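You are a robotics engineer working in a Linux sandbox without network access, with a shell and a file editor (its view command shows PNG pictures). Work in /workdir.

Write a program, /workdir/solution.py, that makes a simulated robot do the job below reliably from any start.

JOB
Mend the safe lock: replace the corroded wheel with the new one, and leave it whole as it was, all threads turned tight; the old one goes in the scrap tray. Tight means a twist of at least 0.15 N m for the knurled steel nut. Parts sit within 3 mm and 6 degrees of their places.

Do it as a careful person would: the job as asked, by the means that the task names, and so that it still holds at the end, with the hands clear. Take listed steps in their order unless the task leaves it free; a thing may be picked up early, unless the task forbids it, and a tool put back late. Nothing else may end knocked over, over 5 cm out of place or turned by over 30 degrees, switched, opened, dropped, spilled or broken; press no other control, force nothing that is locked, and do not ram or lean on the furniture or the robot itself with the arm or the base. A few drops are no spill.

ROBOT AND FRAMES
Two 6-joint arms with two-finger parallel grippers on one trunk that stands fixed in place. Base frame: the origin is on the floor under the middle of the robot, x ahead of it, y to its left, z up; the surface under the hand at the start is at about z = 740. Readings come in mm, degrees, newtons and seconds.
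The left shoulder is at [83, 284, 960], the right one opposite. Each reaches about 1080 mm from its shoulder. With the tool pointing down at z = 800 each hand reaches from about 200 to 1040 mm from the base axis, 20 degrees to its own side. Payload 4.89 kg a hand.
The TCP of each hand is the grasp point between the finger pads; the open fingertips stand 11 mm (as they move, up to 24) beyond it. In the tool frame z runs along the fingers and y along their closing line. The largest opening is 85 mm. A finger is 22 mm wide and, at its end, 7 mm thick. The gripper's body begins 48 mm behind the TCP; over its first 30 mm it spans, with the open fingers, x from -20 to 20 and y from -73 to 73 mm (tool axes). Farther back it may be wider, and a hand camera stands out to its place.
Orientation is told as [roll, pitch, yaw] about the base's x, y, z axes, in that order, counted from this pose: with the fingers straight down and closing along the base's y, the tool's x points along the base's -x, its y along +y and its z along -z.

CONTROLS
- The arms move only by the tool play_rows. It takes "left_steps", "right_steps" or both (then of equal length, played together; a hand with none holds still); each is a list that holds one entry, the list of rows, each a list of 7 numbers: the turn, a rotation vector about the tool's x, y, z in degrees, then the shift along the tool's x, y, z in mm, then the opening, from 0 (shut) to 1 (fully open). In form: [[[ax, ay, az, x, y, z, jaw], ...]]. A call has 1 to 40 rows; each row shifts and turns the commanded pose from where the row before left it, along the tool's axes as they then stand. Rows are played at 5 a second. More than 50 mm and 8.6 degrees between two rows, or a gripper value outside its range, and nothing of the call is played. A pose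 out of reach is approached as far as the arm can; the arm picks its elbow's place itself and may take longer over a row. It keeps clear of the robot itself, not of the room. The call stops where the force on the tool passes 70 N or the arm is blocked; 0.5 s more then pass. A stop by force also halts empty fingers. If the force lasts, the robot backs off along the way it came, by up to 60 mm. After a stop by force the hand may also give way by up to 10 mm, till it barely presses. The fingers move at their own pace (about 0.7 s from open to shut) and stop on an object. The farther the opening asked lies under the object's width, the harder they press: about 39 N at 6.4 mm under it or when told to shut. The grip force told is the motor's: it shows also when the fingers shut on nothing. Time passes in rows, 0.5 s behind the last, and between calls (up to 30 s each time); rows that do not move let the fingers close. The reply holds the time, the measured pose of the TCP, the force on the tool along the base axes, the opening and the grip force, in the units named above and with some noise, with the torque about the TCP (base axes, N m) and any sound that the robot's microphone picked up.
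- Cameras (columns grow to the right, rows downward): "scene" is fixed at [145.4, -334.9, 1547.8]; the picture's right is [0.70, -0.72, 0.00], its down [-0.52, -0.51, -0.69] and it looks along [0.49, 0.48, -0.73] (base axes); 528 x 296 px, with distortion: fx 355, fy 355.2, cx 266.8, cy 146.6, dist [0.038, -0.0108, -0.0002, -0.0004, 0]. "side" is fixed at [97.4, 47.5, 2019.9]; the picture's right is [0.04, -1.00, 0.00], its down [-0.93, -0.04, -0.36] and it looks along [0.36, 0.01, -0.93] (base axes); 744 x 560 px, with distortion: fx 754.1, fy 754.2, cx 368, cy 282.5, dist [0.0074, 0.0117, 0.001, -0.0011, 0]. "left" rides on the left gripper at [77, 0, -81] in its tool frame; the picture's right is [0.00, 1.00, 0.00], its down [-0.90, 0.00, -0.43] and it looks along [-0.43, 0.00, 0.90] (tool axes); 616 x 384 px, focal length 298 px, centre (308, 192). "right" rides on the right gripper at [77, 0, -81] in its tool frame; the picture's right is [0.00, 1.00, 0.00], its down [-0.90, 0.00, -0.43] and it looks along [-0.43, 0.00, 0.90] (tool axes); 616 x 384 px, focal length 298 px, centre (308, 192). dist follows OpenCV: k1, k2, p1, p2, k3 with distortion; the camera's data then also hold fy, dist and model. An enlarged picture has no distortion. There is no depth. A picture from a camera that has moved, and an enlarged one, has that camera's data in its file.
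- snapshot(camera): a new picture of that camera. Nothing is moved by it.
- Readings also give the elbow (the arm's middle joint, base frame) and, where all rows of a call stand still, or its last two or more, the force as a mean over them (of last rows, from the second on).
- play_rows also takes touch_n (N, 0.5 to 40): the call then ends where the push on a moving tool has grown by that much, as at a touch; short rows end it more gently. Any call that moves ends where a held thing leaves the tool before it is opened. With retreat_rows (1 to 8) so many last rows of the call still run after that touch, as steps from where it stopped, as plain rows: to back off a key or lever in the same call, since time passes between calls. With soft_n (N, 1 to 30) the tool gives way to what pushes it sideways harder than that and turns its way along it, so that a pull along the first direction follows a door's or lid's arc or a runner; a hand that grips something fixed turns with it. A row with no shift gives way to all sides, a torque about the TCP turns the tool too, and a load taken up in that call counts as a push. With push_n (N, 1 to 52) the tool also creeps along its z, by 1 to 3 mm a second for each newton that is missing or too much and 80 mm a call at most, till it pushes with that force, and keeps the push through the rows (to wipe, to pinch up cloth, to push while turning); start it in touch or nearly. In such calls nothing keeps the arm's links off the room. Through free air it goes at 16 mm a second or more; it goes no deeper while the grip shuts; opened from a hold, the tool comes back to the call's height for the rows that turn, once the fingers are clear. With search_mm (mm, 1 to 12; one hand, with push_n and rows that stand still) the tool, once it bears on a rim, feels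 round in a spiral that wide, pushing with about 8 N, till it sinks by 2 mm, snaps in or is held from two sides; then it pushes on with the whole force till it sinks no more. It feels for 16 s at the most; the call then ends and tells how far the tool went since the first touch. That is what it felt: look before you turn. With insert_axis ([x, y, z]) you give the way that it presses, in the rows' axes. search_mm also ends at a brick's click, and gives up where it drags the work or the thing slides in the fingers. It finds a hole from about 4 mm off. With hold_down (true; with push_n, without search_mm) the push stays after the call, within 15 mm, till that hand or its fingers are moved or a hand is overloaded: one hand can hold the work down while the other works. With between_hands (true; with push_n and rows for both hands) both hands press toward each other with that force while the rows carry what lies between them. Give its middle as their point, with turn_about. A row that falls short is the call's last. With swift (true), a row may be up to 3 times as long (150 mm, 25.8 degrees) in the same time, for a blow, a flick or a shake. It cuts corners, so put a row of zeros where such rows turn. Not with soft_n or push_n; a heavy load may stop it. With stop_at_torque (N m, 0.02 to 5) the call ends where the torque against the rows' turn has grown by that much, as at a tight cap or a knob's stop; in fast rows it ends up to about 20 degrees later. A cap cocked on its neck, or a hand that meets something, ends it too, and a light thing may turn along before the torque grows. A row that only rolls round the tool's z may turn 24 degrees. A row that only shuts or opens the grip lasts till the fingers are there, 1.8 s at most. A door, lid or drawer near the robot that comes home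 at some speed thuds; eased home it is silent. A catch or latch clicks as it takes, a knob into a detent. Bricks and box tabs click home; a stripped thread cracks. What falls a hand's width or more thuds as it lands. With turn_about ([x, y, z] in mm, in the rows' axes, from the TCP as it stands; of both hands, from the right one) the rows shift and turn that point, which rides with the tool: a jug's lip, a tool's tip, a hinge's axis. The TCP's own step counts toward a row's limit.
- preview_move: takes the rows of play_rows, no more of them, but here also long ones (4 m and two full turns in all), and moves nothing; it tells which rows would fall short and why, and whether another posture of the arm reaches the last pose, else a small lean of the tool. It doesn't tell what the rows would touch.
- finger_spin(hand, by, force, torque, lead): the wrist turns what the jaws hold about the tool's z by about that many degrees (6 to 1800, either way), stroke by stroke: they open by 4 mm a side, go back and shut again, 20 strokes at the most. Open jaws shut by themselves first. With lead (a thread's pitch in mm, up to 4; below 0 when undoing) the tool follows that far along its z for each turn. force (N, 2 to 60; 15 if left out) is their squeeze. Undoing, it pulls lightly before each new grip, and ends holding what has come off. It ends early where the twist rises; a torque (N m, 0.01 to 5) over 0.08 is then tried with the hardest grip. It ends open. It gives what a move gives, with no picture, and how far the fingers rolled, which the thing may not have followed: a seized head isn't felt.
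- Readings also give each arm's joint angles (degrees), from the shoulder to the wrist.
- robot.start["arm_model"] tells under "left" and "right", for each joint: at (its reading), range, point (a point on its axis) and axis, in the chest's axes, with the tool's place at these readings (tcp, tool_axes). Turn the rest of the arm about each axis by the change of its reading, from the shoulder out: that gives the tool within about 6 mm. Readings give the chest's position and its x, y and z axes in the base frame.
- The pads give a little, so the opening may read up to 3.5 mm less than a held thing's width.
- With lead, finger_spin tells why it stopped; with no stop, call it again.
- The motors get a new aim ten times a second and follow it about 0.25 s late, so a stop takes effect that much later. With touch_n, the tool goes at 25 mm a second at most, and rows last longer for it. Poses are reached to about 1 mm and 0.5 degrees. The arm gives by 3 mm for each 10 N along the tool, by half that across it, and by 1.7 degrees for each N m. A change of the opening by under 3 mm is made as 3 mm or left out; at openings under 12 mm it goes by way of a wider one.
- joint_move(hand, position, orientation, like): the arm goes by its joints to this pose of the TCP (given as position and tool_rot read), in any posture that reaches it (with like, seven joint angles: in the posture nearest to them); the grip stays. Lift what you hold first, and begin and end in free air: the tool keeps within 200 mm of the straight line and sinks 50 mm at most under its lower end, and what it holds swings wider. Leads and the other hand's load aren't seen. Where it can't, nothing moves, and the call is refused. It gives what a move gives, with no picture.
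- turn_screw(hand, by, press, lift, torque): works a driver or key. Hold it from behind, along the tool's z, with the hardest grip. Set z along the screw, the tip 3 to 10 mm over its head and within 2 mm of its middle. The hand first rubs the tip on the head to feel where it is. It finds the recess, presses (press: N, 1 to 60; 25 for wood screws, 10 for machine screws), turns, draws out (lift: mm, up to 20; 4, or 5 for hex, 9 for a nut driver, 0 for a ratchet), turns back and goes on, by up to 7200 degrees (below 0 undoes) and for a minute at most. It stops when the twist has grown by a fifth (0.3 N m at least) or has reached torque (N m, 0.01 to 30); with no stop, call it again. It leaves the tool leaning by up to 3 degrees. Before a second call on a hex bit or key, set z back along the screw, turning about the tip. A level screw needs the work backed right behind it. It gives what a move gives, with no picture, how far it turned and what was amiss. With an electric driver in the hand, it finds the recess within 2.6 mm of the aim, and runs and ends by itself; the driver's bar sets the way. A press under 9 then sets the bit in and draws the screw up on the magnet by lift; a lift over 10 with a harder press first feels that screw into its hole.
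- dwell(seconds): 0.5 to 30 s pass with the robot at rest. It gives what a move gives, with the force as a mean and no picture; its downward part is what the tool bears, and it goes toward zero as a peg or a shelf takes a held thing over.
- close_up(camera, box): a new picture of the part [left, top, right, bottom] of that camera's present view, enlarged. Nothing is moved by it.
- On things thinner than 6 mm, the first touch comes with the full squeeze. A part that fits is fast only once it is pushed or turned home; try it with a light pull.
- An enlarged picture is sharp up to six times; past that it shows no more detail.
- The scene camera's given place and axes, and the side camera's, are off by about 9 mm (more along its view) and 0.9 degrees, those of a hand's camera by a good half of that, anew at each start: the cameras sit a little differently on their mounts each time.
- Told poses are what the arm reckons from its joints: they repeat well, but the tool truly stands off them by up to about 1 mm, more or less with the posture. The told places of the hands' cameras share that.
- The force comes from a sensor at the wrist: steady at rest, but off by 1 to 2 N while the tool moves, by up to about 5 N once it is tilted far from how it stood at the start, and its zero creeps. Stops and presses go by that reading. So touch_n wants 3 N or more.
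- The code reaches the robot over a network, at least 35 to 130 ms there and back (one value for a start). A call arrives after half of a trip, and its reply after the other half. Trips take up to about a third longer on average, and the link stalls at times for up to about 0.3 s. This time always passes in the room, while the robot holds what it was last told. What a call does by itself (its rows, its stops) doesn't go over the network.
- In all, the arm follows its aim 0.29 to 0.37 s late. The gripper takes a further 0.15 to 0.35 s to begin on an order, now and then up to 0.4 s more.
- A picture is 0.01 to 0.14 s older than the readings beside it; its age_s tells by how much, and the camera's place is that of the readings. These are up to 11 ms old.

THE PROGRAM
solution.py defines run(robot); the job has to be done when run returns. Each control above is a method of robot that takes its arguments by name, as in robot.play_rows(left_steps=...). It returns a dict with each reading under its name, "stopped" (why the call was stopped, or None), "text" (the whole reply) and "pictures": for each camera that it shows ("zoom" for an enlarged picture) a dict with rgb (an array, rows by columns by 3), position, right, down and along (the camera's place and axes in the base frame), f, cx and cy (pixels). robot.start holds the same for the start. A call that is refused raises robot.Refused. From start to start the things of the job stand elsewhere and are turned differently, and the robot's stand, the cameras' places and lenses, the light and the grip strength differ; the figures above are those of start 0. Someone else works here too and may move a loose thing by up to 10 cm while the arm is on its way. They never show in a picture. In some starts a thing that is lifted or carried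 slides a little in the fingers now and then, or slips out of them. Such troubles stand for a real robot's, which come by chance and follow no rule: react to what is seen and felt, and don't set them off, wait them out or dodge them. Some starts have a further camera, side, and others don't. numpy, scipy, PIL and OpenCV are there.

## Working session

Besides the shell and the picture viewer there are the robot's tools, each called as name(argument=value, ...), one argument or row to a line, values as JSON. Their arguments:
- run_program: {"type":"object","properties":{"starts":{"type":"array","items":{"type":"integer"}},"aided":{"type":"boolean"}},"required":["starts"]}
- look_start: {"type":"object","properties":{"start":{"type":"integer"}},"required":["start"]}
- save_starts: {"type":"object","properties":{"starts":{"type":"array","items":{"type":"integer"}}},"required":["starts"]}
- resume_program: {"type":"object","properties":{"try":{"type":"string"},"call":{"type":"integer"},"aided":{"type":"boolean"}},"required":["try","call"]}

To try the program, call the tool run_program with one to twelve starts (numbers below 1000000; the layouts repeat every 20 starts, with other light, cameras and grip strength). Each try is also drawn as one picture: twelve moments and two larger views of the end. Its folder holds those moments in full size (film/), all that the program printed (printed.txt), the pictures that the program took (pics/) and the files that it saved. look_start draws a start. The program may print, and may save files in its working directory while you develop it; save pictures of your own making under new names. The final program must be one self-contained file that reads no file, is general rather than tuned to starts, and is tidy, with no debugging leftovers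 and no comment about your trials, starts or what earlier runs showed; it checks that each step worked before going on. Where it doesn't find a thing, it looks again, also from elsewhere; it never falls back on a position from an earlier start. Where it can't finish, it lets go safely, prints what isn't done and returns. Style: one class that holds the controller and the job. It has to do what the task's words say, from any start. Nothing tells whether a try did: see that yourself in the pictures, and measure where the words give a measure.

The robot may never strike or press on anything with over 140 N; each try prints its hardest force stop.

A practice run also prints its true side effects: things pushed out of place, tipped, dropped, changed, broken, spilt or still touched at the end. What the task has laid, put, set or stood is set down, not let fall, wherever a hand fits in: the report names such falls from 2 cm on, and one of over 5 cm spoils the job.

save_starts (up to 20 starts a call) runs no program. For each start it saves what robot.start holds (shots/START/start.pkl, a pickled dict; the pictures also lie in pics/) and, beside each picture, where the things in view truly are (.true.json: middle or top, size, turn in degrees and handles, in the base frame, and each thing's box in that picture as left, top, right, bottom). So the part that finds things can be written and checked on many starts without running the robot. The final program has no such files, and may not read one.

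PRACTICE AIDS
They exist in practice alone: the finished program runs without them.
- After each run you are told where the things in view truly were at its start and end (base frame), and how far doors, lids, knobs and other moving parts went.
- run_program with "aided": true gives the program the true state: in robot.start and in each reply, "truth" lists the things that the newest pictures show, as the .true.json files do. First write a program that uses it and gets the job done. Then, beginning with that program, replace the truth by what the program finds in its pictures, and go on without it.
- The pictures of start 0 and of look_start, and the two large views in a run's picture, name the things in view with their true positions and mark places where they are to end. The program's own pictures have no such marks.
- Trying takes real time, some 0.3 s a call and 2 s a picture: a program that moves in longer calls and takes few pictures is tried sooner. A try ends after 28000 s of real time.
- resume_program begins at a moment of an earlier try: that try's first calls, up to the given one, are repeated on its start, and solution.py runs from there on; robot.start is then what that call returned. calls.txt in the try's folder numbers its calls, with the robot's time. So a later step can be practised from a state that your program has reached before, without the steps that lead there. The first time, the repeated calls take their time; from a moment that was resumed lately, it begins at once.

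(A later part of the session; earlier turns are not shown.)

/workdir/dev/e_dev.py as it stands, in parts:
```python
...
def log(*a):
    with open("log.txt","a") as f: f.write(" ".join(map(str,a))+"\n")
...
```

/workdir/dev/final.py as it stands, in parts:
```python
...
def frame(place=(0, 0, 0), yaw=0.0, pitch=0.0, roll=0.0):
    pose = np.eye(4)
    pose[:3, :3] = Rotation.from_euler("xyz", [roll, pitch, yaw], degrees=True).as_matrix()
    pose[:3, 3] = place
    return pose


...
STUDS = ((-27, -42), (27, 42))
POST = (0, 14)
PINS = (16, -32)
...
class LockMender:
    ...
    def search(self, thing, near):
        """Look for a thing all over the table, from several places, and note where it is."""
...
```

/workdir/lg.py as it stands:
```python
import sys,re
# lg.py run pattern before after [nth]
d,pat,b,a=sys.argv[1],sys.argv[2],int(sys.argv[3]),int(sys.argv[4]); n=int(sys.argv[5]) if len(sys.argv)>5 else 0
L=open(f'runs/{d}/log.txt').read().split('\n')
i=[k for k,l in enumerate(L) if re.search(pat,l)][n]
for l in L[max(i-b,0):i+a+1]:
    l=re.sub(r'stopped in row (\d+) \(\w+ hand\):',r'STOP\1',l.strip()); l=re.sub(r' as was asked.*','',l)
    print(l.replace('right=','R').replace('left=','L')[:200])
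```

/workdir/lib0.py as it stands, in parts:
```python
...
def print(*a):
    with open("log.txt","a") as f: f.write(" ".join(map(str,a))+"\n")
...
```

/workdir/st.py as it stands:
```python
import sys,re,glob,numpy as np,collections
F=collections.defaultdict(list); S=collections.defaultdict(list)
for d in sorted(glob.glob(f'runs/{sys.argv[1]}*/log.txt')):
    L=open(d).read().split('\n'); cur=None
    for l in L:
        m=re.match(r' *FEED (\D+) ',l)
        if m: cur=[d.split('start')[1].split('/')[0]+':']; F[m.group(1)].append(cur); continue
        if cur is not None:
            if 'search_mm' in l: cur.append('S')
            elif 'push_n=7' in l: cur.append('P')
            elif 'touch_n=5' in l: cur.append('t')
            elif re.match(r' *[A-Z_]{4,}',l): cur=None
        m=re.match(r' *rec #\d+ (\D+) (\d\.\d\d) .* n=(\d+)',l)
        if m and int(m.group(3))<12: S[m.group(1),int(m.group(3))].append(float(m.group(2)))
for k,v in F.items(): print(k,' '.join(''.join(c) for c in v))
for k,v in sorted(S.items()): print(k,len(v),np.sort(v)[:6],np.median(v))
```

run_program(
  starts=[0,1,2,3,5,6,7,9,10,11,15,18],
  aided=true,
)

```text
start 0: the program ran to its end; ended at 935 s after 470 calls; force stops 0; side effects: none; picture: runs/015_start0/film.png
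truly, at the start (base frame, mm): wheel middle [512.0, 248.0, 761.0], turned -107.0 degrees; safe lock cover middle [635.0, 20.0, 784.0], turned -90.0 degrees; knurled steel nut middle [662.0, 62.0, 809.0], turned -90.0 degrees; knurled steel nut middle [608.0, -22.0, 809.0], turned -90.0 degrees; scrap top [546.0, -200.0, 744.0], turned -65.0 degrees; scrap tray middle [546.0, -200.0, 752.0], turned -65.0 degrees; safe lock parts board middle [596.0, 301.0, 748.0], turned -107.0 degrees; safe lock plate middle [635.0, 20.0, 775.0], turned -90.0 degrees; safe lock leaflet middle [865.0, 20.0, 873.0], turned -90.0 degrees
truly, at the end (base frame, mm): wheel middle [636.0, 35.0, 777.0], turned -90.0 degrees; safe lock cover middle [637.0, 21.0, 784.0], turned -90.0 degrees; knurled steel nut middle [663.0, 63.0, 809.0], turned 14.0 degrees; knurled steel nut middle [609.0, -21.0, 809.0], turned 6.0 degrees; corroded wheel middle [544.0, -200.0, 748.0], turned -90.0 degrees; scrap top [546.0, -200.0, 744.0], turned -65.0 degrees; safe lock parts board middle [596.0, 301.0, 748.0], turned -107.0 degrees; scrap tray middle [546.0, -200.0, 752.0], turned -65.0 degrees
The lock is mended and shut, and the corroded wheel lies in the scrap tray.

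start 1: the program ran to its end; ended at 991 s after 496 calls; force stops 0; side effects: none; picture: runs/015_start1/film.png
truly, at the start (base frame, mm): wheel middle [573.0, 139.0, 761.0], turned -102.0 degrees; safe lock cover middle [735.0, -80.0, 784.0], turned -90.0 degrees; knurled steel nut middle [762.0, -38.0, 809.0], turned -90.0 degrees; knurled steel nut middle [708.0, -122.0, 809.0], turned -90.0 degrees; scrap top [734.0, -285.0, 744.0], turned -58.0 degrees; scrap tray middle [734.0, -285.0, 752.0], turned -58.0 degrees; safe lock parts board middle [652.0, 199.0, 748.0], turned -102.0 degrees; safe lock plate middle [735.0, -80.0, 775.0], turned -90.0 degrees
truly, at the end (base frame, mm): wheel middle [730.0, -69.0, 777.0], turned -90.0 degrees; safe lock cover middle [731.0, -83.0, 784.0], turned -89.0 degrees; knurled steel nut middle [756.0, -40.0, 809.0], turned 3.0 degrees; knurled steel nut middle [704.0, -125.0, 809.0], turned 9.0 degrees; corroded wheel middle [733.0, -285.0, 748.0], turned -90.0 degrees; scrap top [734.0, -285.0, 744.0], turned -58.0 degrees; scrap tray middle [734.0, -285.0, 752.0], turned -58.0 degrees; safe lock parts board middle [652.0, 199.0, 748.0], turned -102.0 degrees
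The lock is mended and shut, and the corroded wheel lies in the scrap tray.

start 2: the program ran to its end; ended at 985 s after 501 calls; force stops 0; side effects: none; picture: runs/015_start2/film.png
truly, at the start (base frame, mm): wheel middle [541.0, 236.0, 761.0], turned -89.0 degrees; safe lock cover middle [685.0, 70.0, 784.0], turned -90.0 degrees; knurled steel nut middle [712.0, 112.0, 809.0], turned -90.0 degrees; knurled steel nut middle [658.0, 28.0, 809.0], turned -90.0 degrees; scrap top [675.0, -123.0, 744.0], turned -127.0 degrees; safe lock parts board middle [605.0, 313.0, 748.0], turned -89.0 degrees; scrap tray middle [675.0, -123.0, 752.0], turned -127.0 degrees; safe lock leaflet middle [897.0, 112.0, 873.0], turned -86.0 degrees; safe lock plate middle [685.0, 70.0, 775.0], turned -90.0 degrees
truly, at the end (base frame, mm): wheel middle [687.0, 85.0, 759.0], turned -92.0 degrees; wheel middle [687.0, 85.0, 768.0], turned -92.0 degrees; wheel middle [688.0, 85.0, 777.0], turned -90.0 degrees; drive cam middle [688.0, 85.0, 786.0], turned -89.0 degrees; blue drop arm middle [702.0, 52.0, 790.0], turned -92.0 degrees; safe lock cover middle [687.0, 71.0, 784.0], turned -92.0 degrees; knurled steel nut middle [716.0, 112.0, 809.0], turned 21.0 degrees; knurled steel nut middle [659.0, 30.0, 809.0], turned 16.0 degrees; corroded wheel middle [675.0, -123.0, 748.0], turned -90.0 degrees; scrap top [675.0, -123.0, 744.0], turned -127.0 degrees; safe lock parts board middle [605.0, 313.0, 748.0], turned -89.0 degrees; scrap tray middle [675.0, -123.0, 752.0], turned -127.0 degrees
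The lock is mended and shut, and the corroded wheel lies in the scrap tray.

start 3: the program ran to its end; ended at 1087 s after 572 calls; force stops 0; side effects: none; picture: runs/015_start3/film.png
truly, at the start (base frame, mm): wheel middle [587.0, 176.0, 761.0], turned -92.0 degrees; safe lock cover middle [735.0, -30.0, 784.0], turned -90.0 degrees; knurled steel nut middle [762.0, 12.0, 809.0], turned -90.0 degrees; knurled steel nut middle [708.0, -72.0, 809.0], turned -90.0 degrees; scrap top [721.0, -190.0, 744.0], turned -110.0 degrees; safe lock parts board middle [655.0, 248.0, 748.0], turned -92.0 degrees; scrap tray middle [721.0, -190.0, 752.0], turned -110.0 degrees; safe lock plate middle [735.0, -30.0, 775.0], turned -90.0 degrees
truly, at the end (base frame, mm): wheel middle [734.0, -18.0, 777.0], turned -90.0 degrees; safe lock cover middle [734.0, -33.0, 784.0], turned -90.0 degrees; knurled steel nut middle [761.0, 10.0, 809.0], turned 7.0 degrees; knurled steel nut middle [707.0, -74.0, 809.0], turned 12.0 degrees; corroded wheel middle [720.0, -190.0, 748.0], turned -90.0 degrees; scrap top [721.0, -190.0, 744.0], turned -110.0 degrees; safe lock parts board middle [655.0, 248.0, 748.0], turned -92.0 degrees; scrap tray middle [721.0, -190.0, 752.0], turned -110.0 degrees
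Starting the step anew: the cover slipped out of the fingers.
The lock is mended and shut, and the corroded wheel lies in the scrap tray.

start 5: the program ran to its end; ended at 1015 s after 514 calls; force stops 0; side effects: none; picture: runs/015_start5/film.png
truly, at the start (base frame, mm): wheel middle [521.0, 237.0, 761.0], turned -101.0 degrees; safe lock cover middle [635.0, 70.0, 784.0], turned -90.0 degrees; knurled steel nut middle [662.0, 112.0, 809.0], turned -90.0 degrees; knurled steel nut middle [608.0, 28.0, 809.0], turned -90.0 degrees; scrap top [548.0, -137.0, 744.0], turned -102.0 degrees; scrap tray middle [548.0, -137.0, 752.0], turned -102.0 degrees; safe lock parts board middle [599.0, 298.0, 748.0], turned -101.0 degrees; safe lock plate middle [635.0, 70.0, 775.0], turned -90.0 degrees
truly, at the end (base frame, mm): wheel middle [635.0, 84.0, 777.0], turned -91.0 degrees; safe lock cover middle [636.0, 70.0, 784.0], turned -90.0 degrees; knurled steel nut middle [662.0, 112.0, 809.0], turned 14.0 degrees; knurled steel nut middle [608.0, 28.0, 809.0], turned 0.0 degrees; corroded wheel middle [548.0, -137.0, 748.0], turned -90.0 degrees; scrap top [548.0, -137.0, 744.0], turned -102.0 degrees; safe lock parts board middle [599.0, 298.0, 748.0], turned -101.0 degrees; scrap tray middle [548.0, -137.0, 752.0], turned -102.0 degrees
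The lock is mended and shut, and the corroded wheel lies in the scrap tray.

start 6: the program ran to its end; ended at 1131 s after 630 calls; force stops 0; side effects: none; picture: runs/015_start6/film.png
truly, at the start (base frame, mm): wheel middle [593.0, 223.0, 761.0], turned -90.0 degrees; safe lock cover middle [735.0, 20.0, 784.0], turned -90.0 degrees; knurled steel nut middle [762.0, 62.0, 809.0], turned -90.0 degrees; knurled steel nut middle [708.0, -22.0, 809.0], turned -90.0 degrees; scrap top [705.0, -237.0, 744.0], turned -121.0 degrees; safe lock parts board middle [658.0, 297.0, 748.0], turned -90.0 degrees; scrap tray middle [705.0, -237.0, 752.0], turned -121.0 degrees; safe lock plate middle [735.0, 20.0, 775.0], turned -90.0 degrees; safe lock leaflet middle [952.0, -3.0, 873.0], turned -87.0 degrees
truly, at the end (base frame, mm): wheel middle [735.0, 34.0, 777.0], turned -90.0 degrees; safe lock cover middle [734.0, 19.0, 784.0], turned -90.0 degrees; knurled steel nut middle [761.0, 61.0, 809.0], turned 16.0 degrees; knurled steel nut middle [707.0, -23.0, 809.0], turned -38.0 degrees; corroded wheel middle [704.0, -237.0, 748.0], turned -91.0 degrees; scrap top [705.0, -237.0, 744.0], turned -121.0 degrees; safe lock parts board middle [658.0, 297.0, 748.0], turned -90.0 degrees; scrap tray middle [705.0, -237.0, 752.0], turned -121.0 degrees
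Starting the step anew: the drive cam does not come free.
The lock is mended and shut, and the corroded wheel lies in the scrap tray.

start 7: the program ran to its end; ended at 940 s after 486 calls; force stops 0; side effects: none; picture: runs/015_start7/film.png
truly, at the start (base frame, mm): wheel middle [563.0, 204.0, 761.0], turned -88.0 degrees; safe lock cover middle [635.0, 70.0, 784.0], turned -90.0 degrees; knurled steel nut middle [662.0, 112.0, 809.0], turned -90.0 degrees; knurled steel nut middle [608.0, 28.0, 809.0], turned -90.0 degrees; scrap top [592.0, -122.0, 744.0], turned -53.0 degrees; scrap tray middle [592.0, -122.0, 752.0], turned -53.0 degrees; safe lock parts board middle [625.0, 281.0, 748.0], turned -88.0 degrees; safe lock plate middle [635.0, 70.0, 775.0], turned -90.0 degrees
truly, at the end (base frame, mm): wheel middle [635.0, 83.0, 777.0], turned -91.0 degrees; safe lock cover middle [635.0, 69.0, 784.0], turned -90.0 degrees; knurled steel nut middle [662.0, 111.0, 809.0], turned -80.0 degrees; knurled steel nut middle [608.0, 27.0, 809.0], turned 2.0 degrees; corroded wheel middle [592.0, -122.0, 748.0], turned -90.0 degrees; scrap top [592.0, -122.0, 744.0], turned -53.0 degrees; safe lock parts board middle [625.0, 281.0, 748.0], turned -88.0 degrees; scrap tray middle [592.0, -122.0, 752.0], turned -53.0 degrees
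The lock is mended and shut, and the corroded wheel lies in the scrap tray.

start 9: the program ran to its end; ended at 1007 s after 520 calls; force stops 0; side effects: none; picture: runs/015_start9/film.png
truly, at the start (base frame, mm): wheel middle [563.0, 145.0, 761.0], turned -93.0 degrees; safe lock cover middle [685.0, -30.0, 784.0], turned -90.0 degrees; knurled steel nut middle [712.0, 12.0, 809.0], turned -90.0 degrees; knurled steel nut middle [658.0, -72.0, 809.0], turned -90.0 degrees; scrap top [665.0, -206.0, 744.0], turned -123.0 degrees; safe lock parts board middle [631.0, 217.0, 748.0], turned -93.0 degrees; scrap tray middle [665.0, -206.0, 752.0], turned -123.0 degrees; safe lock plate middle [685.0, -30.0, 775.0], turned -90.0 degrees
truly, at the end (base frame, mm): wheel middle [685.0, -15.0, 777.0], turned -90.0 degrees; safe lock cover middle [686.0, -29.0, 784.0], turned -90.0 degrees; knurled steel nut middle [712.0, 13.0, 809.0], turned -1.0 degrees; knurled steel nut middle [658.0, -71.0, 809.0], turned 5.0 degrees; corroded wheel middle [664.0, -206.0, 748.0], turned -90.0 degrees; scrap top [665.0, -206.0, 744.0], turned -123.0 degrees; safe lock parts board middle [631.0, 217.0, 748.0], turned -93.0 degrees; scrap tray middle [665.0, -206.0, 752.0], turned -123.0 degrees
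The lock is mended and shut, and the corroded wheel lies in the scrap tray.

start 10: the program ran to its end; ended at 982 s after 531 calls; force stops 0; side effects: none; picture: runs/015_start10/film.png
truly, at the start (base frame, mm): wheel middle [524.0, 194.0, 761.0], turned -62.0 degrees; safe lock cover middle [635.0, 20.0, 784.0], turned -90.0 degrees; knurled steel nut middle [662.0, 62.0, 809.0], turned -90.0 degrees; knurled steel nut middle [608.0, -22.0, 809.0], turned -90.0 degrees; scrap top [645.0, -223.0, 744.0], turned -103.0 degrees; safe lock parts board middle [546.0, 291.0, 748.0], turned -62.0 degrees; scrap tray middle [645.0, -223.0, 752.0], turned -103.0 degrees; safe lock plate middle [635.0, 20.0, 775.0], turned -90.0 degrees
truly, at the end (base frame, mm): wheel middle [634.0, 34.0, 777.0], turned -90.0 degrees; safe lock cover middle [634.0, 20.0, 784.0], turned -90.0 degrees; knurled steel nut middle [661.0, 62.0, 809.0], turned 13.0 degrees; knurled steel nut middle [607.0, -23.0, 809.0], turned 0.0 degrees; corroded wheel middle [644.0, -223.0, 748.0], turned -90.0 degrees; scrap top [645.0, -223.0, 744.0], turned -103.0 degrees; safe lock parts board middle [546.0, 291.0, 748.0], turned -62.0 degrees; scrap tray middle [645.0, -223.0, 752.0], turned -103.0 degrees
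The lock is mended and shut, and the corroded wheel lies in the scrap tray.

start 11: the program ran to its end; ended at 1033 s after 559 calls; force stops 0; side effects: none; picture: runs/015_start11/film.png
truly, at the start (base frame, mm): wheel middle [589.0, 250.0, 761.0], turned -77.0 degrees; safe lock cover middle [685.0, 70.0, 784.0], turned -90.0 degrees; knurled steel nut middle [712.0, 112.0, 809.0], turned -90.0 degrees; knurled steel nut middle [658.0, 28.0, 809.0], turned -90.0 degrees; scrap top [711.0, -159.0, 744.0], turned -104.0 degrees; scrap tray middle [711.0, -159.0, 752.0], turned -104.0 degrees; safe lock parts board middle [636.0, 338.0, 748.0], turned -77.0 degrees; safe lock plate middle [685.0, 70.0, 775.0], turned -90.0 degrees; safe lock leaflet middle [902.0, 62.0, 873.0], turned -91.0 degrees
truly, at the end (base frame, mm): wheel middle [685.0, 84.0, 777.0], turned -90.0 degrees; safe lock cover middle [685.0, 71.0, 784.0], turned -90.0 degrees; knurled steel nut middle [712.0, 112.0, 809.0], turned -2.0 degrees; knurled steel nut middle [658.0, 28.0, 809.0], turned 16.0 degrees; corroded wheel middle [712.0, -159.0, 748.0], turned -90.0 degrees; scrap top [711.0, -159.0, 744.0], turned -104.0 degrees; safe lock parts board middle [636.0, 338.0, 748.0], turned -77.0 degrees; scrap tray middle [711.0, -159.0, 752.0], turned -104.0 degrees
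The lock is mended and shut, and the corroded wheel lies in the scrap tray.

start 15: the program ran to its end; ended at 1050 s after 533 calls; force stops 0; side effects: none; picture: runs/015_start15/film.png
truly, at the start (base frame, mm): wheel middle [591.0, 202.0, 761.0], turned -91.0 degrees; safe lock cover middle [685.0, 70.0, 784.0], turned -90.0 degrees; knurled steel nut middle [712.0, 112.0, 809.0], turned -90.0 degrees; knurled steel nut middle [658.0, 28.0, 809.0], turned -90.0 degrees; scrap top [678.0, -152.0, 744.0], turned -97.0 degrees; safe lock parts board middle [657.0, 277.0, 748.0], turned -91.0 degrees; scrap tray middle [678.0, -152.0, 752.0], turned -97.0 degrees; safe lock plate middle [685.0, 70.0, 775.0], turned -90.0 degrees; safe lock leaflet middle [908.0, 108.0, 873.0], turned -92.0 degrees
truly, at the end (base frame, mm): wheel middle [684.0, 85.0, 759.0], turned -90.0 degrees; wheel middle [685.0, 85.0, 768.0], turned -90.0 degrees; wheel middle [684.0, 85.0, 777.0], turned -90.0 degrees; drive cam middle [684.0, 85.0, 786.0], turned -90.0 degrees; blue drop arm middle [700.0, 53.0, 790.0], turned -90.0 degrees; safe lock cover middle [685.0, 71.0, 784.0], turned -90.0 degrees; knurled steel nut middle [711.0, 113.0, 809.0], turned 15.0 degrees; knurled steel nut middle [658.0, 29.0, 809.0], turned 8.0 degrees; corroded wheel middle [678.0, -152.0, 748.0], turned -90.0 degrees; scrap top [678.0, -152.0, 744.0], turned -97.0 degrees; safe lock parts board middle [657.0, 277.0, 748.0], turned -91.0 degrees; scrap tray middle [678.0, -152.0, 752.0], turned -97.0 degrees
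Starting the step anew: the cover slipped out of the fingers.
The lock is mended and shut, and the corroded wheel lies in the scrap tray.

start 18: the program ran to its end; ended at 989 s after 491 calls; force stops 0; side effects: none; picture: runs/015_start18/film.png
truly, at the start (base frame, mm): wheel middle [541.0, 83.0, 761.0], turned -74.0 degrees; safe lock cover middle [635.0, -80.0, 784.0], turned -90.0 degrees; knurled steel nut middle [662.0, -38.0, 809.0], turned -90.0 degrees; knurled steel nut middle [608.0, -122.0, 809.0], turned -90.0 degrees; scrap top [550.0, -303.0, 744.0], turned -109.0 degrees; scrap tray middle [550.0, -303.0, 752.0], turned -109.0 degrees; safe lock parts board middle [583.0, 173.0, 748.0], turned -74.0 degrees; safe lock plate middle [635.0, -80.0, 775.0], turned -90.0 degrees; safe lock leaflet middle [857.0, -86.0, 873.0], turned -85.0 degrees
truly, at the end (base frame, mm): wheel middle [634.0, -67.0, 777.0], turned -90.0 degrees; safe lock cover middle [635.0, -81.0, 784.0], turned -90.0 degrees; knurled steel nut middle [662.0, -39.0, 809.0], turned -115.0 degrees; knurled steel nut middle [607.0, -123.0, 809.0], turned -160.0 degrees; corroded wheel middle [550.0, -302.0, 748.0], turned -90.0 degrees; scrap top [550.0, -303.0, 744.0], turned -109.0 degrees; scrap tray middle [550.0, -303.0, 752.0], turned -109.0 degrees; safe lock parts board middle [583.0, 173.0, 748.0], turned -74.0 degrees
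The lock is mended and shut, and the corroded wheel lies in the scrap tray.
```

```bash
cd /workdir; python st.py 015; for s in 0 1 2 3 5 6 7 9 10 11 15 18; do echo -n "start $s: "; grep -h "by=120" runs/015_start$s/log.txt | sed -E 's/.*torque=([0-9.]{3,4}).*fingers rolled: ([0-9.]+) strokes: . *(.{0,4}).*/\1:\2\3/' | tr '\n' ' '; grep END runs/015_start$s/log.txt; done; cat > lk.py <<'EOF'
import sys,re,glob
for f in sorted(glob.glob(f'runs/{sys.argv[1]}*/log.txt')):
    last=None; step=''; out=[]; cal=0
    for l in open(f):
        if l.startswith('CAL'): cal+=1
        m=re.match(r' *(UNSCREW|FEED|START_THREAD|TIGHTEN|PICK) (\D+)',l)
        if m: step+=m.group(1)[:2]+'.'+m.group(2).strip()[-3:]+' '
        m=re.match(r' *rec #(\d+) lock (0\.[5-9]\d) \[(\S+) (\S+) .*y(\S+)\]',l)
        if m and cal>=2:
            p=[float(x) for x in m.groups()[2:]]
            if last and max(abs(a-b) for a,b in zip(p,last))>1.3: out.append('#%s %s(%.1f %.1f %.1f)'%(m.group(1),step,*[a-b for a,b in zip(p,last)]))
            last=p; step=''
    print(f.split('/')[1],*out)
EOF
python lk.py 015; grep -h "inspect" runs/015*/log.txt | python -c "
import sys,re,collections,numpy as np
D=collections.defaultdict(list)
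for l in sys.stdin:
    m=re.match(r' *inspect (\D+) \[.*\|r(\S+) p(\S+) y(\S+)\] err \[(.*)\] true tilt (\S+) yaw (\S+)',l)
    if m: D[m.group(1)].append([*map(float,m.group(5).split()),float(m.group(2)),float(m.group(3)),(float(m.group(4))-float(m.group(7))+45)%90-45])
np.set_printoptions(precision=2,suppress=True)
for k,v in D.items(): v=np.array(v); print(k,len(v),v.mean(0),v.std(0))
"
```

```text
new wheel 0:t 1:tPS 10:t 11:t 15:t 18:t 2:t 3:t 5:t 6:t 7:t 9:t
drive cam 0:t 1:t 10:t 11:t 15:t 18:t 2:t 3:t 5:t 6:t 7:t 9:t
drop arm 0:t 1:t 10:t 11:t 15:t 18:t 2:t 3:t 5:t 6:t 7:t 9:t
cover 0:t 1:t 10:t 11:t 15: 15:t 18:t 2:t 3: 3:t 5:t 6:tPS 7:t 9:tPS
nut 0:t 0:t 1:tPS 1:t 10:t 10:t 11:t 11:t 15:t 15:t 18:t 18:tP 2:tPS 2:t 3:tPS 3:tPS 5:t 5:t 6:t 6:t 7:t 7:t 9:t 9:t
('corroded wheel', 9) 48 [0.73 0.75 0.76 0.77 0.77 0.77] 0.8
('corroded wheel', 10) 12 [0.74 0.74 0.74 0.74 0.74 0.75] 0.75
('cover', 1) 16 [0.06 0.14 0.65 0.69 0.69 0.72] 0.765
('cover', 9) 66 [0.06 0.09 0.1  0.1  0.12 0.12] 0.79
('cover', 10) 38 [0.7  0.71 0.72 0.72 0.73 0.73] 0.76
('drive cam', 1) 13 [0.8  0.8  0.81 0.82 0.82 0.83] 0.83
('drive cam', 9) 50 [0.78 0.79 0.79 0.79 0.8  0.8 ] 0.83
('drive cam', 10) 36 [0.7  0.73 0.76 0.76 0.76 0.77] 0.8
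('drop arm', 1) 12 [0.81 0.83 0.83 0.83 0.83 0.84] 0.845
('drop arm', 9) 48 [0.81 0.83 0.83 0.83 0.83 0.84] 0.875
('drop arm', 10) 36 [0.73 0.73 0.73 0.73 0.74 0.74] 0.77
('lock', 1) 168 [0.16 0.16 0.18 0.18 0.26 0.27] 0.65
('lock', 3) 174 [0.57 0.57 0.57 0.57 0.58 0.58] 0.65
('lock', 9) 120 [0.58 0.59 0.59 0.6  0.6  0.6 ] 0.67
('new wheel', 1) 12 [0.76 0.8  0.8  0.8  0.81 0.82] 0.82
('new wheel', 4) 432 [0. 0. 0. 0. 0. 0.] 0.0
('new wheel', 9) 48 [0.75 0.76 0.79 0.8  0.8  0.8 ] 0.82
('new wheel', 10) 24 [0.72 0.73 0.73 0.76 0.76 0.76] 0.78
('nut', 1) 25 [0.09 0.64 0.67 0.7  0.72 0.73] 0.74
('nut', 4) 2 [0.5  0.64] 0.5700000000000001
('nut', 9) 100 [0.09 0.11 0.64 0.65 0.68 0.7 ] 0.76
('nut', 10) 72 [0.76 0.77 0.78 0.79 0.79 0.79] 0.84
('scrap tray', 1) 12 [0.56 0.62 0.64 0.66 0.67 0.69] 0.69
('scrap tray', 3) 72 [0.59 0.6  0.6  0.6  0.6  0.61] 0.72
start 0: 0.25:1.0stop 0.25:43.0stop END real 1652 cpu 45
start 1: 0.25:120.0 0.2:58.0stop 0.25:120.0 0.2:120.0 0.16:120.0 0.15:21.0stop END real 1905 cpu 47
start 2: 0.25:1.0stop 0.25:120.0 0.2:0.0stop END real 1851 cpu 58
start 3: 0.25:28.0stop 0.25:18.0stop END real 2002 cpu 83
start 5: 0.25:44.0stop 0.25:7.0stop END real 1856 cpu 70
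start 6: 0.25:0.0stop 0.25:120.0 0.2:1.0stop END real 2007 cpu 94
start 7: 0.25:8.0stop 0.25:8.0stop END real 1751 cpu 54
start 9: 0.25:8.0stop 0.25:120.0 0.2:0.0stop END real 1883 cpu 67
start 10: 0.25:9.0stop 0.25:9.0stop END real 1795 cpu 70
start 11: 0.25:120.0 0.2:0.0stop 0.25:120.0 0.2:8.0stop END real 1862 cpu 68
start 15: 0.25:120.0 0.2:16.0stop 0.25:120.0 0.2:1.0stop END real 1944 cpu 64
start 18: 0.25:120.0 0.2:1.0stop 0.25:120.0 0.2:1.0stop END real 1823 cpu 46
015_start0
015_start1 #49 (-3.6 -1.7 1.0)
015_start10
015_start11
015_start15
015_start18
015_start2 #107 TI.nut (2.1 1.6 -1.6)
015_start3
015_start5
015_start6 #192 (-1.4 -0.6 0.2)
015_start7
015_start9
scrap tray 36 [-0.03 -0.21  0.35  0.07  0.08 -0.19] [0.45 0.47 0.35 0.17 0.08 0.25]
corroded wheel 24 [-0.16 -0.1  -0.38 -0.04 -0.12 -0.08] [0.4  0.48 0.41 0.25 0.31 0.33]
new wheel 24 [-0.11 -0.01 -0.41  0.05 -0.01  0.12] [0.52 0.58 0.47 0.5  0.43 0.28]
drive cam 25 [ 0.06  0.02 -0.34  0.01  0.19  0.05] [0.54 0.58 0.45 0.32 0.43 0.35]
drop arm 24 [ 0.04 -0.02 -0.79 -0.53 -0.98 -0.03] [0.38 0.58 0.31 0.79 0.71 0.37]
cover 28 [-0.16  0.02  0.04  0.12  0.09  0.05] [0.48 0.49 0.33 0.2  0.17 0.21]
nut 49 [-0.05 -0.01 -0.07 -0.15 -0.13 -0.89] [ 0.47  0.55  0.45  0.64  0.61 19.  ]
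```

```bash
cd /workdir && python lg.py 015_start1 "FEED new" 0 14; echo ...; python lg.py 015_start6 "SETBACK" 14 12; echo ...; python lg.py 015_start1 "WRING" 3 32 2 | cut -c1-150; echo ...;  python lg.py 015_start2 "FEED nut" 0 42 0 | cut -c1-120
```

```text
FEED new wheel 1.8
c237 R13 t458 [734.3 -66.9 92.6|r-0.7 p1.7 y-0.3] F -0.6 -0.3 1.0 Tz 0.0 w 25.9 19.6
rec #47 lock 0.65 [734.3 -80.7 -0.7|r-0.0 p0.2 y-0.1] n=1 0.2s
rec #48 new wheel 0.73 [733.3 -67.1 63.3|r-0.1 p1.0 y-0.6] n=10 0.1s
held [-0.1 0.1 -29.4|r0.6 p-0.7 y-0.3]
c240 R1 t460 [733.9 -66.8 86.5|r-0.6 p1.0 y0.2] F -0.3 -0.7 0.8 Tz -0.01 w 25.9 19.6
c241 R19 touch_n=5 t462 [735.2 -66.7 74.7|r-0.4 p0.9 y0.2] F -0.3 -0.5 0.9 Tz -0.01 w 25.9 19.7 STOP10 TOUCH
c242 R8 push_n=7 t465 [735.0 -67.0 66.9|r-0.3 p0.7 y0.2] F 1.0 1.9 1.6 Tz -0.01 w 25.9 19.8
c243 R8 push_n=7 search_mm=2 t473 [731.0 -68.0 60.3|r0.0 p0.7 y0.5] F -0.6 -0.5 1.5 Tz -0.01 w 25.9 19.7 STOP8 it sank and bears again, or is held from two
c244 R1 t474 [731.7 -66.9 60.2|r0.0 p0.7 y0.5] F -0.6 -0.7 1.3 Tz -0.02 w 34.1 0.0
c245 R4 t476 [731.6 -67.3 84.7|r0.0 p0.7 y0.5] F -0.5 -0.4 0.3 Tz -0.04 w 34.1 0.0
SITS_RIGHT new wheel
LOCATE lock
c246 R7 t478 [743.0 -30.0 143.6|r0.0 p-0.2 y0.0] F -1.1 -0.8 0.8 Tz -0.04 w 85.2 0.0
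c248 R8 t480 [743.0 -130.7 143.5|r-0.1 p0.0 y-0.1] F -0.8 -0.4 0.8 Tz -0.02 w 85.2 0.1
...
c304 L1 t492 [542.3 42.5 25.7|r0.2 p1.9 y-89.8] F -0.4 -0.3 -0.1 Tz 0.01 w 12.0 27.8
c305 L1 t494 [542.2 42.5 25.8|r0.2 p1.9 y-89.3] F -0.1 -0.1 0.5 Tz 0.01 w 22.1 0.0
c306 L4 t495 [542.4 42.7 50.0|r0.2 p1.8 y-89.3] F -0.5 0.1 -0.1 Tz -0.02 w 22.1 0.1
set_down -> True
TAKE_OUT drive cam
PICK drive cam
APPROACH drive cam
c307 L17 t499 [735.0 33.0 97.6|r0.2 p-0.1 y0.0] F -0.5 -0.3 0.3 Tz 0.02 w 35.2 0.1
rec #137 lock 0.70 [735.4 20.0 -0.3|r0.1 p-0.2 y0.1] n=1 0.4s
c309 L1 t500 [735.3 33.1 86.6|r0.2 p-0.2 y0.0] F -0.7 -0.4 0.3 Tz 0.02 w 35.2 0.0
c310 L7 touch_n=4 t503 [735.1 33.3 69.7|r0.2 p-0.1 y0.0] F -0.7 0.3 0.4 Tz 0.01 w 35.2 0.0
approach -> 26
c311 L1 t504 [735.2 33.6 69.8|r0.3 p-0.2 y0.0] F -0.3 1.0 0.9 Tz 0.01 w 25.9 27.7
c312 L5 touch_n=9 t505 [734.8 33.9 69.4|r0.2 p-0.1 y0.0] F -0.5 -0.2 0.2 Tz 0.02 w 25.9 28.1 STOP2 TOUCH
!!! SETBACK pick the drive cam does not come free
RECOVER
c313 L5 touch_n=9 t507 [734.7 33.4 79.8|r0.2 p-0.1 y0.0] F -0.3 -0.4 -0.6 Tz -0.01 w 25.9 27.7
SET_ASIDE drive cam
SET_DOWN [481.1 -4.3 28.0|r0.0 p0.0 y0.0]
c314 L15 t511 [480.8 -3.7 58.6|r0.0 p0.2 y0.0] F -0.1 -0.2 -0.6 Tz 0.01 w 25.9 27.5
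c315 L6 touch_n=4 t512 [481.0 -4.1 39.3|r0.0 p0.2 y0.0] F -0.6 -0.4 -0.5 Tz 0.02 w 25.9 28.2
c316 L13 touch_n=4 t515 [481.0 -3.8 27.2|r0.0 p0.2 y0.0] F -0.4 -0.9 0.6 Tz 0.0 w 25.9 28.2 STOP10 TOUCH
c317 L1 t516 [481.0 -3.7 28.3|r0.0 p0.2 y0.0] F -0.4 -0.9 -0.1 Tz 0.0 w 25.9 27.0
c318 L1 t517 [481.0 -3.7 28.4|r0.0 p0.2 y0.0] F -0.2 -0.6 0.5 Tz 0.0 w 36.0 0.0
c319 L4 t519 [480.9 -3.9 53.0|r0.0 p0.2 y0.0] F -0.4 -0.1 0.0 Tz 0.0 w 36.0 0.0
set_down -> True
c320 L1 t520 [480.9 -3.9 53.0|r0.0 p0.2 y0.0] F -0.3 -0.6 0.0 Tz 0.0 w 41.9 0.0
...
c456 R15 t887 [704.1 -125.0 88.8|r0.1 p-0.3 y177.5] F -0.1 -0.1 1.1 Tz -0.02 w 30.5 0.1
c457 R1 t888 [704.1 -125.3 88.9|r0.1 p-0.3 y177.0] F -0.4 -1.6 1.1 Tz -0.01 w 21.1 19.7
c458 R22 stop_at_torque=0.1 t893 [703.6 -125.3 88.4|r-0.2 p-0.1 y-59.5] F -0.6 -0.4 1.0 Tz -0.16 w 21.1 19.6 STOP18 the torque grew by the amount aske
WRING nut 0.2
c459 R1 t894 [703.6 -125.3 88.4|r-0.2 p-0.1 y-59.5] F -0.2 -0.3 0.7 Tz -0.02 w 30.7 0.0
c460 R1 t895 [703.6 -125.3 88.4|r-0.2 p-0.1 y-59.5] F -0.5 -0.1 0.7 Tz -0.01 w 30.7 0.0
c461 R6 t896 [703.6 -125.2 88.5|r0.2 p-0.2 y74.4] F -0.3 0.2 1.0 Tz -0.02 w 30.7 0.1
c462 by=120 force=30 torque=0.25 lead=1.0 t905 [703.7 -125.6 88.2|r0.2 p-0.2 y-45.7] F -0.6 -0.6 0.5 Tz -0.03 w 34.1 0.2 fingers rolled: 120.0 strokes
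c463 R1 t906 [703.7 -125.6 88.3|r0.2 p-0.2 y-45.7] F -0.5 -0.4 0.7 Tz -0.03 w 30.0 0.1
wring -> False
WRING nut 0.2
c464 R1 t907 [703.7 -125.6 88.2|r0.2 p-0.2 y-45.7] F -0.5 -0.3 0.6 Tz -0.03 w 30.0 0.2
c465 R1 t908 [704.5 -124.7 88.0|r-0.4 p0.2 y-45.7] F -0.4 0.0 0.7 Tz -0.03 w 30.0 0.2
c466 R6 t910 [704.5 -124.7 88.4|r0.3 p0.2 y74.5] F -0.7 -0.7 0.9 Tz -0.02 w 30.0 0.0
c467 by=120 force=30 torque=0.2 lead=1.0 t919 [704.2 -126.0 88.2|r-0.3 p0.2 y-45.5] F -0.4 -0.5 0.3 Tz -0.02 w 34.1 0.1 fingers rolled: 120.0 strokes:
c468 R1 t921 [704.2 -126.0 88.2|r-0.3 p0.1 y-45.5] F -0.3 -0.4 0.5 Tz -0.03 w 30.0 0.0
wring -> False
WRING nut 0.2
c469 R1 t922 [704.2 -126.0 88.2|r-0.3 p0.1 y-45.5] F -0.5 -0.3 0.5 Tz -0.02 w 30.0 0.1
c470 R1 t922 [703.3 -125.2 88.4|r0.2 p0.2 y-45.5] F -0.4 -0.5 0.7 Tz -0.01 w 30.0 0.0
c471 R6 t924 [703.5 -125.3 88.9|r0.0 p-0.2 y74.2] F -0.5 -0.2 1.1 Tz -0.02 w 30.0 0.1
c472 by=120 force=30 torque=0.16999999999999998 lead=1.0 t943 [703.8 -125.6 88.5|r-0.2 p-0.2 y-47.1] F -0.4 0.1 0.6 Tz -0.02 w 33.1 0.0 fingers rolled
c473 R1 t944 [703.8 -125.6 88.5|r-0.2 p-0.2 y-47.1] F -0.4 0.0 0.6 Tz -0.02 w 30.0 0.1
wring -> False
WRING nut 0.1
c474 R1 t945 [703.8 -125.6 88.5|r-0.2 p-0.2 y-47.1] F -0.5 0.2 0.6 Tz -0.02 w 30.0 0.1
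c475 R1 t946 [703.8 -125.6 88.6|r0.2 p0.4 y-47.1] F 0.2 0.4 0.5 Tz -0.02 w 30.0 0.1
c476 R6 t948 [703.8 -125.7 88.5|r0.2 p0.0 y74.5] F -0.2 -0.2 0.5 Tz -0.02 w 30.0 0.0
c477 by=120 force=30 torque=0.15 lead=1.0 t961 [703.6 -125.7 88.5|r0.1 p0.0 y50.8] F -0.3 -0.3 0.8 Tz -0.02 w 33.6 0.0 fingers rolled: 21.0 strokes: 2
c478 R1 t962 [703.6 -125.7 88.5|r0.1 p0.0 y50.8] F -0.4 -0.1 0.6 Tz -0.02 w 29.5 0.1
wring -> True
c479 R4 t964 [703.4 -125.7 113.6|r0.1 p0.0 y50.8] F -0.7 0.1 0.4 Tz -0.02 w 29.5 0.1
SITS_RIGHT nut
LOCATE lock
c480 R11 t968 [738.8 -32.5 143.9|r-0.2 p0.1 y0.2] F -0.3 0.1 0.4 Tz -0.02 w 85.2 0.2
c482 R8 t970 [738.7 -132.6 143.5|r0.0 p0.0 y0.2] F -0.4 0.2 0.9 Tz -0.02 w 85.2 0.1
...
FEED nut 7.7 144.9
c363 L24 t655 [713.6 111.6 107.0|r0.4 p0.6 y144.8] F 0.1 0.0 -0.5 Tz -0.03 w 21.6 27.8
rec #105 lock 0.51 [685.5 70.4 0.2|r0.2 p0.1 y-0.5] n=1 0.2s
rec #106 nut 0.90 [713.4 111.5 79.9|r0.2 p0.4 y145.1] n=10 0.1s
held [0.4 -0.0 -27.1|r-0.2 p-0.2 y0.3]
c366 L1 t656 [713.5 111.4 101.2|r0.3 p0.1 y144.7] F 0.0 0.5 -0.3 Tz -0.02 w 21.6 27.9
c367 L11 touch_n=5 t658 [713.7 111.6 97.9|r0.3 p0.1 y144.8] F -0.4 0.6 0.4 Tz -0.03 w 21.6 27.9 STOP6 TOUCH
c368 L8 push_n=7 t660 [714.3 111.5 97.1|r0.3 p0.3 y144.7] F -0.4 -1.3 7.1 Tz -0.03 w 21.6 28.2
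c369 L8 push_n=7 search_mm=2 t667 [715.6 112.0 92.4|r-0.1 p-0.2 y144.6] F 0.1 0.5 0.1 Tz -0.03 w 21.2 27.8 STOP8 it sank
c370 L40 push_n=5 t676 [718.4 113.2 91.2|r-0.4 p0.6 y-175.2] F 6.7 2.1 4.6 Tz 0.01 w 21.2 28.1
IS_FAST
c371 L2 t677 [718.1 113.3 91.2|r-0.3 p0.6 y-175.2] F 6.7 2.5 3.0 Tz 0.0 w 21.2 27.8
c372 L2 t678 [717.4 113.4 91.3|r-0.3 p0.6 y-175.2] F 6.3 2.7 1.0 Tz 0.0 w 21.2 27.3
c373 L2 t680 [717.4 113.4 91.3|r-0.2 p0.5 y-175.2] F 4.2 3.1 -0.3 Tz -0.01 w 21.2 27.8
c374 L2 t681 [717.3 113.4 91.3|r-0.2 p0.5 y-175.2] F 4.5 2.8 -2.6 Tz 0.0 w 21.2 27.8
c375 L2 t682 [716.9 113.4 91.3|r-0.3 p0.4 y-175.2] F 4.1 2.8 -4.4 Tz 0.01 w 21.2 27.7
c376 L1 t683 [716.7 113.0 91.0|r-0.3 p0.5 y-175.2] F 2.7 3.7 5.6 Tz 0.0 w 21.2 27.6
is_fast -> True
TIGHTEN nut
c377 L1 t685 [716.7 113.0 91.1|r-0.3 p0.5 y-175.2] F -0.2 0.6 0.0 Tz -0.02 w 30.4 0.0
c378 L1 t686 [715.7 112.3 88.0|r0.3 p-0.4 y-175.2] F -0.1 0.5 -0.1 Tz -0.02 w 30.4 0.0
c379 L15 t689 [715.7 112.4 88.2|r0.5 p-0.2 y147.9] F 0.5 0.1 -0.2 Tz -0.04 w 30.4 0.0
c380 L1 t691 [715.9 112.7 87.6|r0.5 p-0.3 y147.9] F 1.7 2.4 -0.2 Tz -0.05 w 21.6 27.6
c381 L22 stop_at_torque=0.1 t699 [716.0 113.0 87.0|r-0.2 p-0.5 y-178.4] F 2.3 1.6 -0.6 Tz 0.01 w 21.2 27.8
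c382 L1 t700 [715.5 112.3 87.6|r-0.1 p-0.5 y-178.1] F 0.1 0.4 -0.8 Tz -0.03 w 30.4 0.0
c383 L1 t701 [716.4 112.9 89.8|r0.3 p-0.1 y-178.1] F -0.1 0.6 -0.7 Tz -0.04 w 30.4 0.2
c384 L15 t705 [716.7 113.3 89.7|r0.0 p0.3 y148.0] F 0.3 0.3 -0.4 Tz -0.04 w 30.4 0.0
c385 L1 t706 [716.1 112.4 89.7|r0.1 p0.3 y147.9] F -1.7 -2.0 -0.3 Tz -0.03 w 21.6 27.6
c386 L22 stop_at_torque=0.1 t713 [716.8 113.0 88.8|r0.0 p-0.1 y-177.9] F -0.2 0.2 -2.2 Tz -0.04 w 21.6 27.5
c387 L1 t715 [716.8 113.0 89.6|r0.1 p-0.1 y-177.9] F 0.0 0.1 -0.3 Tz -0.02 w 30.4 0.1
c388 L1 t716 [716.7 113.0 88.7|r0.1 p-0.1 y-177.9] F -0.3 0.3 -0.4 Tz -0.01 w 30.4 0.0
c389 L15 t720 [716.6 112.9 88.6|r0.0 p-0.1 y148.0] F 0.3 0.4 -0.4 Tz -0.01 w 30.4 0.0
c390 L1 t721 [716.5 112.6 88.7|r0.1 p-0.1 y148.0] F -0.4 -0.7 0.3 Tz -0.01 w 21.6 27.3
c391 L22 stop_at_torque=0.1 t727 [716.8 113.0 87.6|r0.0 p-0.1 y-177.9] F 0.3 -0.1 -2.9 Tz -0.04 w 21.6 27.8
c392 L1 t729 [716.4 112.8 88.9|r0.0 p-0.1 y-178.4] F 0.1 0.0 -0.4 Tz -0.03 w 30.4 0.1
c393 L1 t730 [716.5 112.8 88.9|r0.0 p-0.1 y-178.4] F -0.1 0.2 -0.4 Tz -0.03 w 30.4 0.1
c394 L15 t734 [716.5 113.1 88.4|r0.0 p0.0 y148.2] F 0.0 0.0 -0.4 Tz -0.01 w 30.4 0.1
c395 L1 t735 [716.3 112.7 88.5|r0.1 p0.0 y148.1] F -1.4 -2.2 -0.2 Tz -0.01 w 22.1 27.5
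c396 L22 stop_at_torque=0.1 t741 [716.4 112.9 87.2|r0.1 p0.0 y-177.8] F -1.9 -2.0 -2.1 Tz -0.01 w 22.1 27.7
c397 L1 t744 [717.1 113.8 88.5|r0.1 p0.0 y-177.8] F 0.0 0.5 -0.3 Tz -0.04 w 30.9 0.1
c398 L1 t744 [716.2 112.7 89.5|r0.1 p0.0 y-177.8] F -0.1 0.5 -0.3 Tz -0.02 w 30.9 0.0
c399 L15 t748 [716.4 112.9 88.9|r-0.1 p0.0 y148.0] F -0.5 -0.1 -0.7 Tz -0.01 w 30.9 0.1
c400 L1 t750 [716.4 112.8 89.4|r-0.1 p0.1 y148.1] F -0.2 0.2 -0.2 Tz -0.01 w 22.1 27.5
```

```bash
cd /workdir && cp solution.py /tmp/sol_v3.py && cat > solution.py <<'EOF'
def run(robot):
    out=[]
    def go(rows,**k):
        return robot.play_rows(right_steps=[[[0,0,a,0,0,z,j/85] for a,z,j in rows]],**k)
    def yaw(r): return [t['yaw'] for t in r['truth'] if 'nut' in t['name'] and t['centre'][1]<-100][0]
    r=go([(0,0,0)]); print('start',yaw(r))
    r=go([(-8,0,0)]*8); print('loose',yaw(r))
    s=[]
    for k in range(40):
        r=go([(2,0,0)]); s.append('%d:%.2f'%(yaw(r),r['right_ft_torque'][2]))
    print(*s)
    for name,rows,k in (('slow',[(4,0,0)]*40,{}),('fast',[(20,0,0)]*8,{}),('fast',[(20,0,0)]*8,{}),('swift',[(160/7,0,0)]*7,{'swift':True}),('swift3',[(160/3,0,0)]*3,{'swift':True})):
        r=go([(-15,0,0)]*6); a=yaw(r)
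        try: r=go(rows,**k)
        except robot.Refused as e: print(e); break
        b=yaw(r); go([(0,0,30)]); go([(-20,0,30)]*8); go([(0,0,0)]); r=go(rows,**k)
        print(name,a,b,yaw(r),r['stopped'])
        go([(0,0,30)]); go([(-14,0,30)]*5); go([(0,0,0)])
    go([(0,0,30)]); go([(0,-20,30)])
EOF
cat > fe.py <<'EOF'
import sys,re,glob; sys.path.insert(0,'dev')
from final import *
def P(l):
    x,y,z,r,p,w=map(float,re.search(r'\[(\S+) (\S+) (\S+)\|r(\S+) p(\S+) y(\S+)\]',l).groups()); return frame([x,y,z],w,p,r)
np.set_printoptions(precision=1,suppress=True); A=[]
for f in sorted(glob.glob(f'runs/{sys.argv[1]}*/log.txt')):
    L=open(f).read().split('\n')
    for i,l in enumerate(L):
        if 'touch_n=5' in l and 'held' in L[i-2]:
            lock,held=P(L[i-4]),P(L[i-2]); name=L[i-3].split()[2:4]
            ps=[(np.linalg.inv(lock)@P(L[j])@held)[:3,3] for j in (i-5,i-1,i)]
            g=min([*STUDS,POST,PINS,(0,0)],key=lambda s:np.linalg.norm(ps[1][:2]-s))
            e=np.array([p[:2]-g for p in ps]); A.append(e.ravel())
            if 'push_n=7' in L[i+1] or (name[0]=='nut' and len(sys.argv)>2): print(f[9:17],name[0],*e,'z %.1f'%ps[2][2],'BLOCKED'*('push_n=7' in L[i+1]))
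np.set_printoptions(precision=2); A=np.array(A); print(A.mean(0),A.std(0)); print(np.corrcoef(A.T))
EOF
python fe.py 015 n
```

```text
start0/l nut [ 0.2 -0.4] [-0.  -0.4] [-0.3 -0.3] z 68.2 
start0/l nut [-0.2 -0.5] [ 0.  -0.7] [-0.3 -0.6] z 67.8 
start1/l new [-1.2 -0.5] [-1.2 -0.3] [ 0.2 -0.1] z 46.0 BLOCKED
start1/l nut [-3.6 -0.8] [-0.4 -0.3] [-0.4 -0.2] z 69.7 BLOCKED
start1/l nut [ 0.6 -0.2] [ 0.1 -0.2] [ 0.1 -0.1] z 69.5 
start10/ nut [-0.6 -0.3] [-0.1 -0.2] [-0.6  0.2] z 67.3 
start10/ nut [-0.4 -0.6] [-0.3 -0.5] [-0.5 -0.4] z 67.4 
start11/ nut [ 0.2 -0.3] [0. 0.] [-0.4 -0.1] z 68.1 
start11/ nut [-0.7 -0.2] [-0.4 -0.3] [-0.6 -0.2] z 67.9 
start15/ nut [0.3 0.5] [0.3 0.5] [-0.4 -0.3] z 69.3 
start15/ nut [ 0.1 -0.7] [-0.1 -0.6] [-0.1 -0.4] z 69.7 
start18/ nut [-1.   0.9] [-0.1  0.2] [0.1 0.5] z 69.0 
start18/ nut [-0.2  0.3] [ 0.7 -0.8] [ 0.9 -0.4] z 69.8 BLOCKED
start2/l nut [ 0.4 -0.4] [ 0.1 -0.4] [ 0.3 -0.2] z 70.5 BLOCKED
start2/l nut [-0.1  0. ] [ 0.1 -0. ] [-0.   0.4] z 67.3 
start3/l nut [-0.6 -0.2] [-0.   0.3] [0.1 0.6] z 70.0 BLOCKED
start3/l nut [-0.2 -0.8] [ 0.1 -0.4] [ 0.2 -0.2] z 70.2 BLOCKED
start5/l nut [-0.1 -0.1] [-0.2 -0.1] [-0.3 -0.1] z 67.5 
start5/l nut [-0.7  0.5] [ 0.4 -0.2] [ 0.4 -0.4] z 69.1 
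start6/l cover [-0.3  0.6] [-0.5  0.4] [-0.3  0.8] z 23.8 BLOCKED
start6/l nut [ 0.7 -1.1] [0.2 0.2] [0.1 0.6] z 67.4 
start6/l nut [0.3 0. ] [ 0.6 -0.1] [0.5 0.2] z 68.2 
start7/l nut [-1.1  0.4] [ 0.2 -0.3] [ 0.2 -0.2] z 69.2 
start7/l nut [-0.2 -1.2] [ 0.7 -0.3] [-0.1  0.2] z 67.5 
start9/l cover [0.9 0.3] [0.9 0.2] [0.8 0.5] z 27.0 BLOCKED
start9/l nut [-0.7  0.5] [-0.4  0.4] [-0.2  0. ] z 68.4 
start9/l nut [0.1 0.1] [0. 0.] [-0.3  0. ] z 68.0 
[-0.09 -0.09 -0.03 -0.14  0.04 -0.08] [0.69 0.48 0.39 0.35 0.33 0.32]
[[ 1.    0.06  0.42 -0.04  0.32  0.04]
 [ 0.06  1.    0.12  0.41  0.25  0.14]
 [ 0.42  0.12  1.   -0.01  0.46  0.01]
 [-0.04  0.41 -0.01  1.    0.03  0.57]
 [ 0.32  0.25  0.46  0.03  1.    0.04]
 [ 0.04  0.14  0.01  0.57  0.04  1.  ]]
```

resume_program(
  try="015_start1",
  call=478,
  aided=true,
)

```text
start 1: the program ran to its end; ended at 1079 s after 82 calls; force stops 0; side effects: none; picture: runs/016_start1/film.png
truly, at the start (base frame, mm): wheel middle [573.0, 139.0, 761.0], turned -102.0 degrees; safe lock cover middle [735.0, -80.0, 784.0], turned -90.0 degrees; knurled steel nut middle [762.0, -38.0, 809.0], turned -90.0 degrees; knurled steel nut middle [708.0, -122.0, 809.0], turned -90.0 degrees; scrap top [734.0, -285.0, 744.0], turned -58.0 degrees; scrap tray middle [734.0, -285.0, 752.0], turned -58.0 degrees; safe lock parts board middle [652.0, 199.0, 748.0], turned -102.0 degrees; safe lock plate middle [735.0, -80.0, 775.0], turned -90.0 degrees
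truly, at the end (base frame, mm): wheel middle [730.0, -69.0, 777.0], turned -90.0 degrees; safe lock cover middle [731.0, -83.0, 784.0], turned -89.0 degrees; knurled steel nut middle [756.0, -40.0, 809.0], turned 3.0 degrees; knurled steel nut middle [704.0, -125.0, 809.0], turned 78.0 degrees; corroded wheel middle [733.0, -285.0, 748.0], turned -90.0 degrees; scrap top [734.0, -285.0, 744.0], turned -58.0 degrees; safe lock plate middle [730.0, -83.0, 775.0], turned -89.0 degrees; scrap tray middle [734.0, -285.0, 752.0], turned -58.0 degrees; safe lock leaflet middle [972.0, -133.0, 873.0], turned -91.0 degrees; safe lock parts board middle [652.0, 199.0, 748.0], turned -102.0 degrees
start 9.0
loose 68.0
66:0.00 64:-0.01 62:-0.01 60:0.00 59:0.01 56:-0.01 55:-0.01 53:0.01 51:0.01 48:0.01 47:0.00 44:0.00 43:0.01 41:0.00 39:-0.01 37:0.00 35:0.00 33:0.01 31:0.01 29:0.02 27:0.04 25:0.05 23:0.06 22:0.06 20:0.12 19:0.12 17:0.12 16:0.16 15:0.16 13:0.16 12:0.18 12:0.14 12:0.12 12:0.11 11:0.08 11:0.08 11:0.07 11:0.07 11:0.04 11:0.02
slow 79.0 11.0 10.0 None
fast 78.0 10.0 10.0 None
fast 78.0 10.0 10.0 None
swift 79.0 9.0 9.0 None
row 1 steps farther than a row can; nothing moved
```

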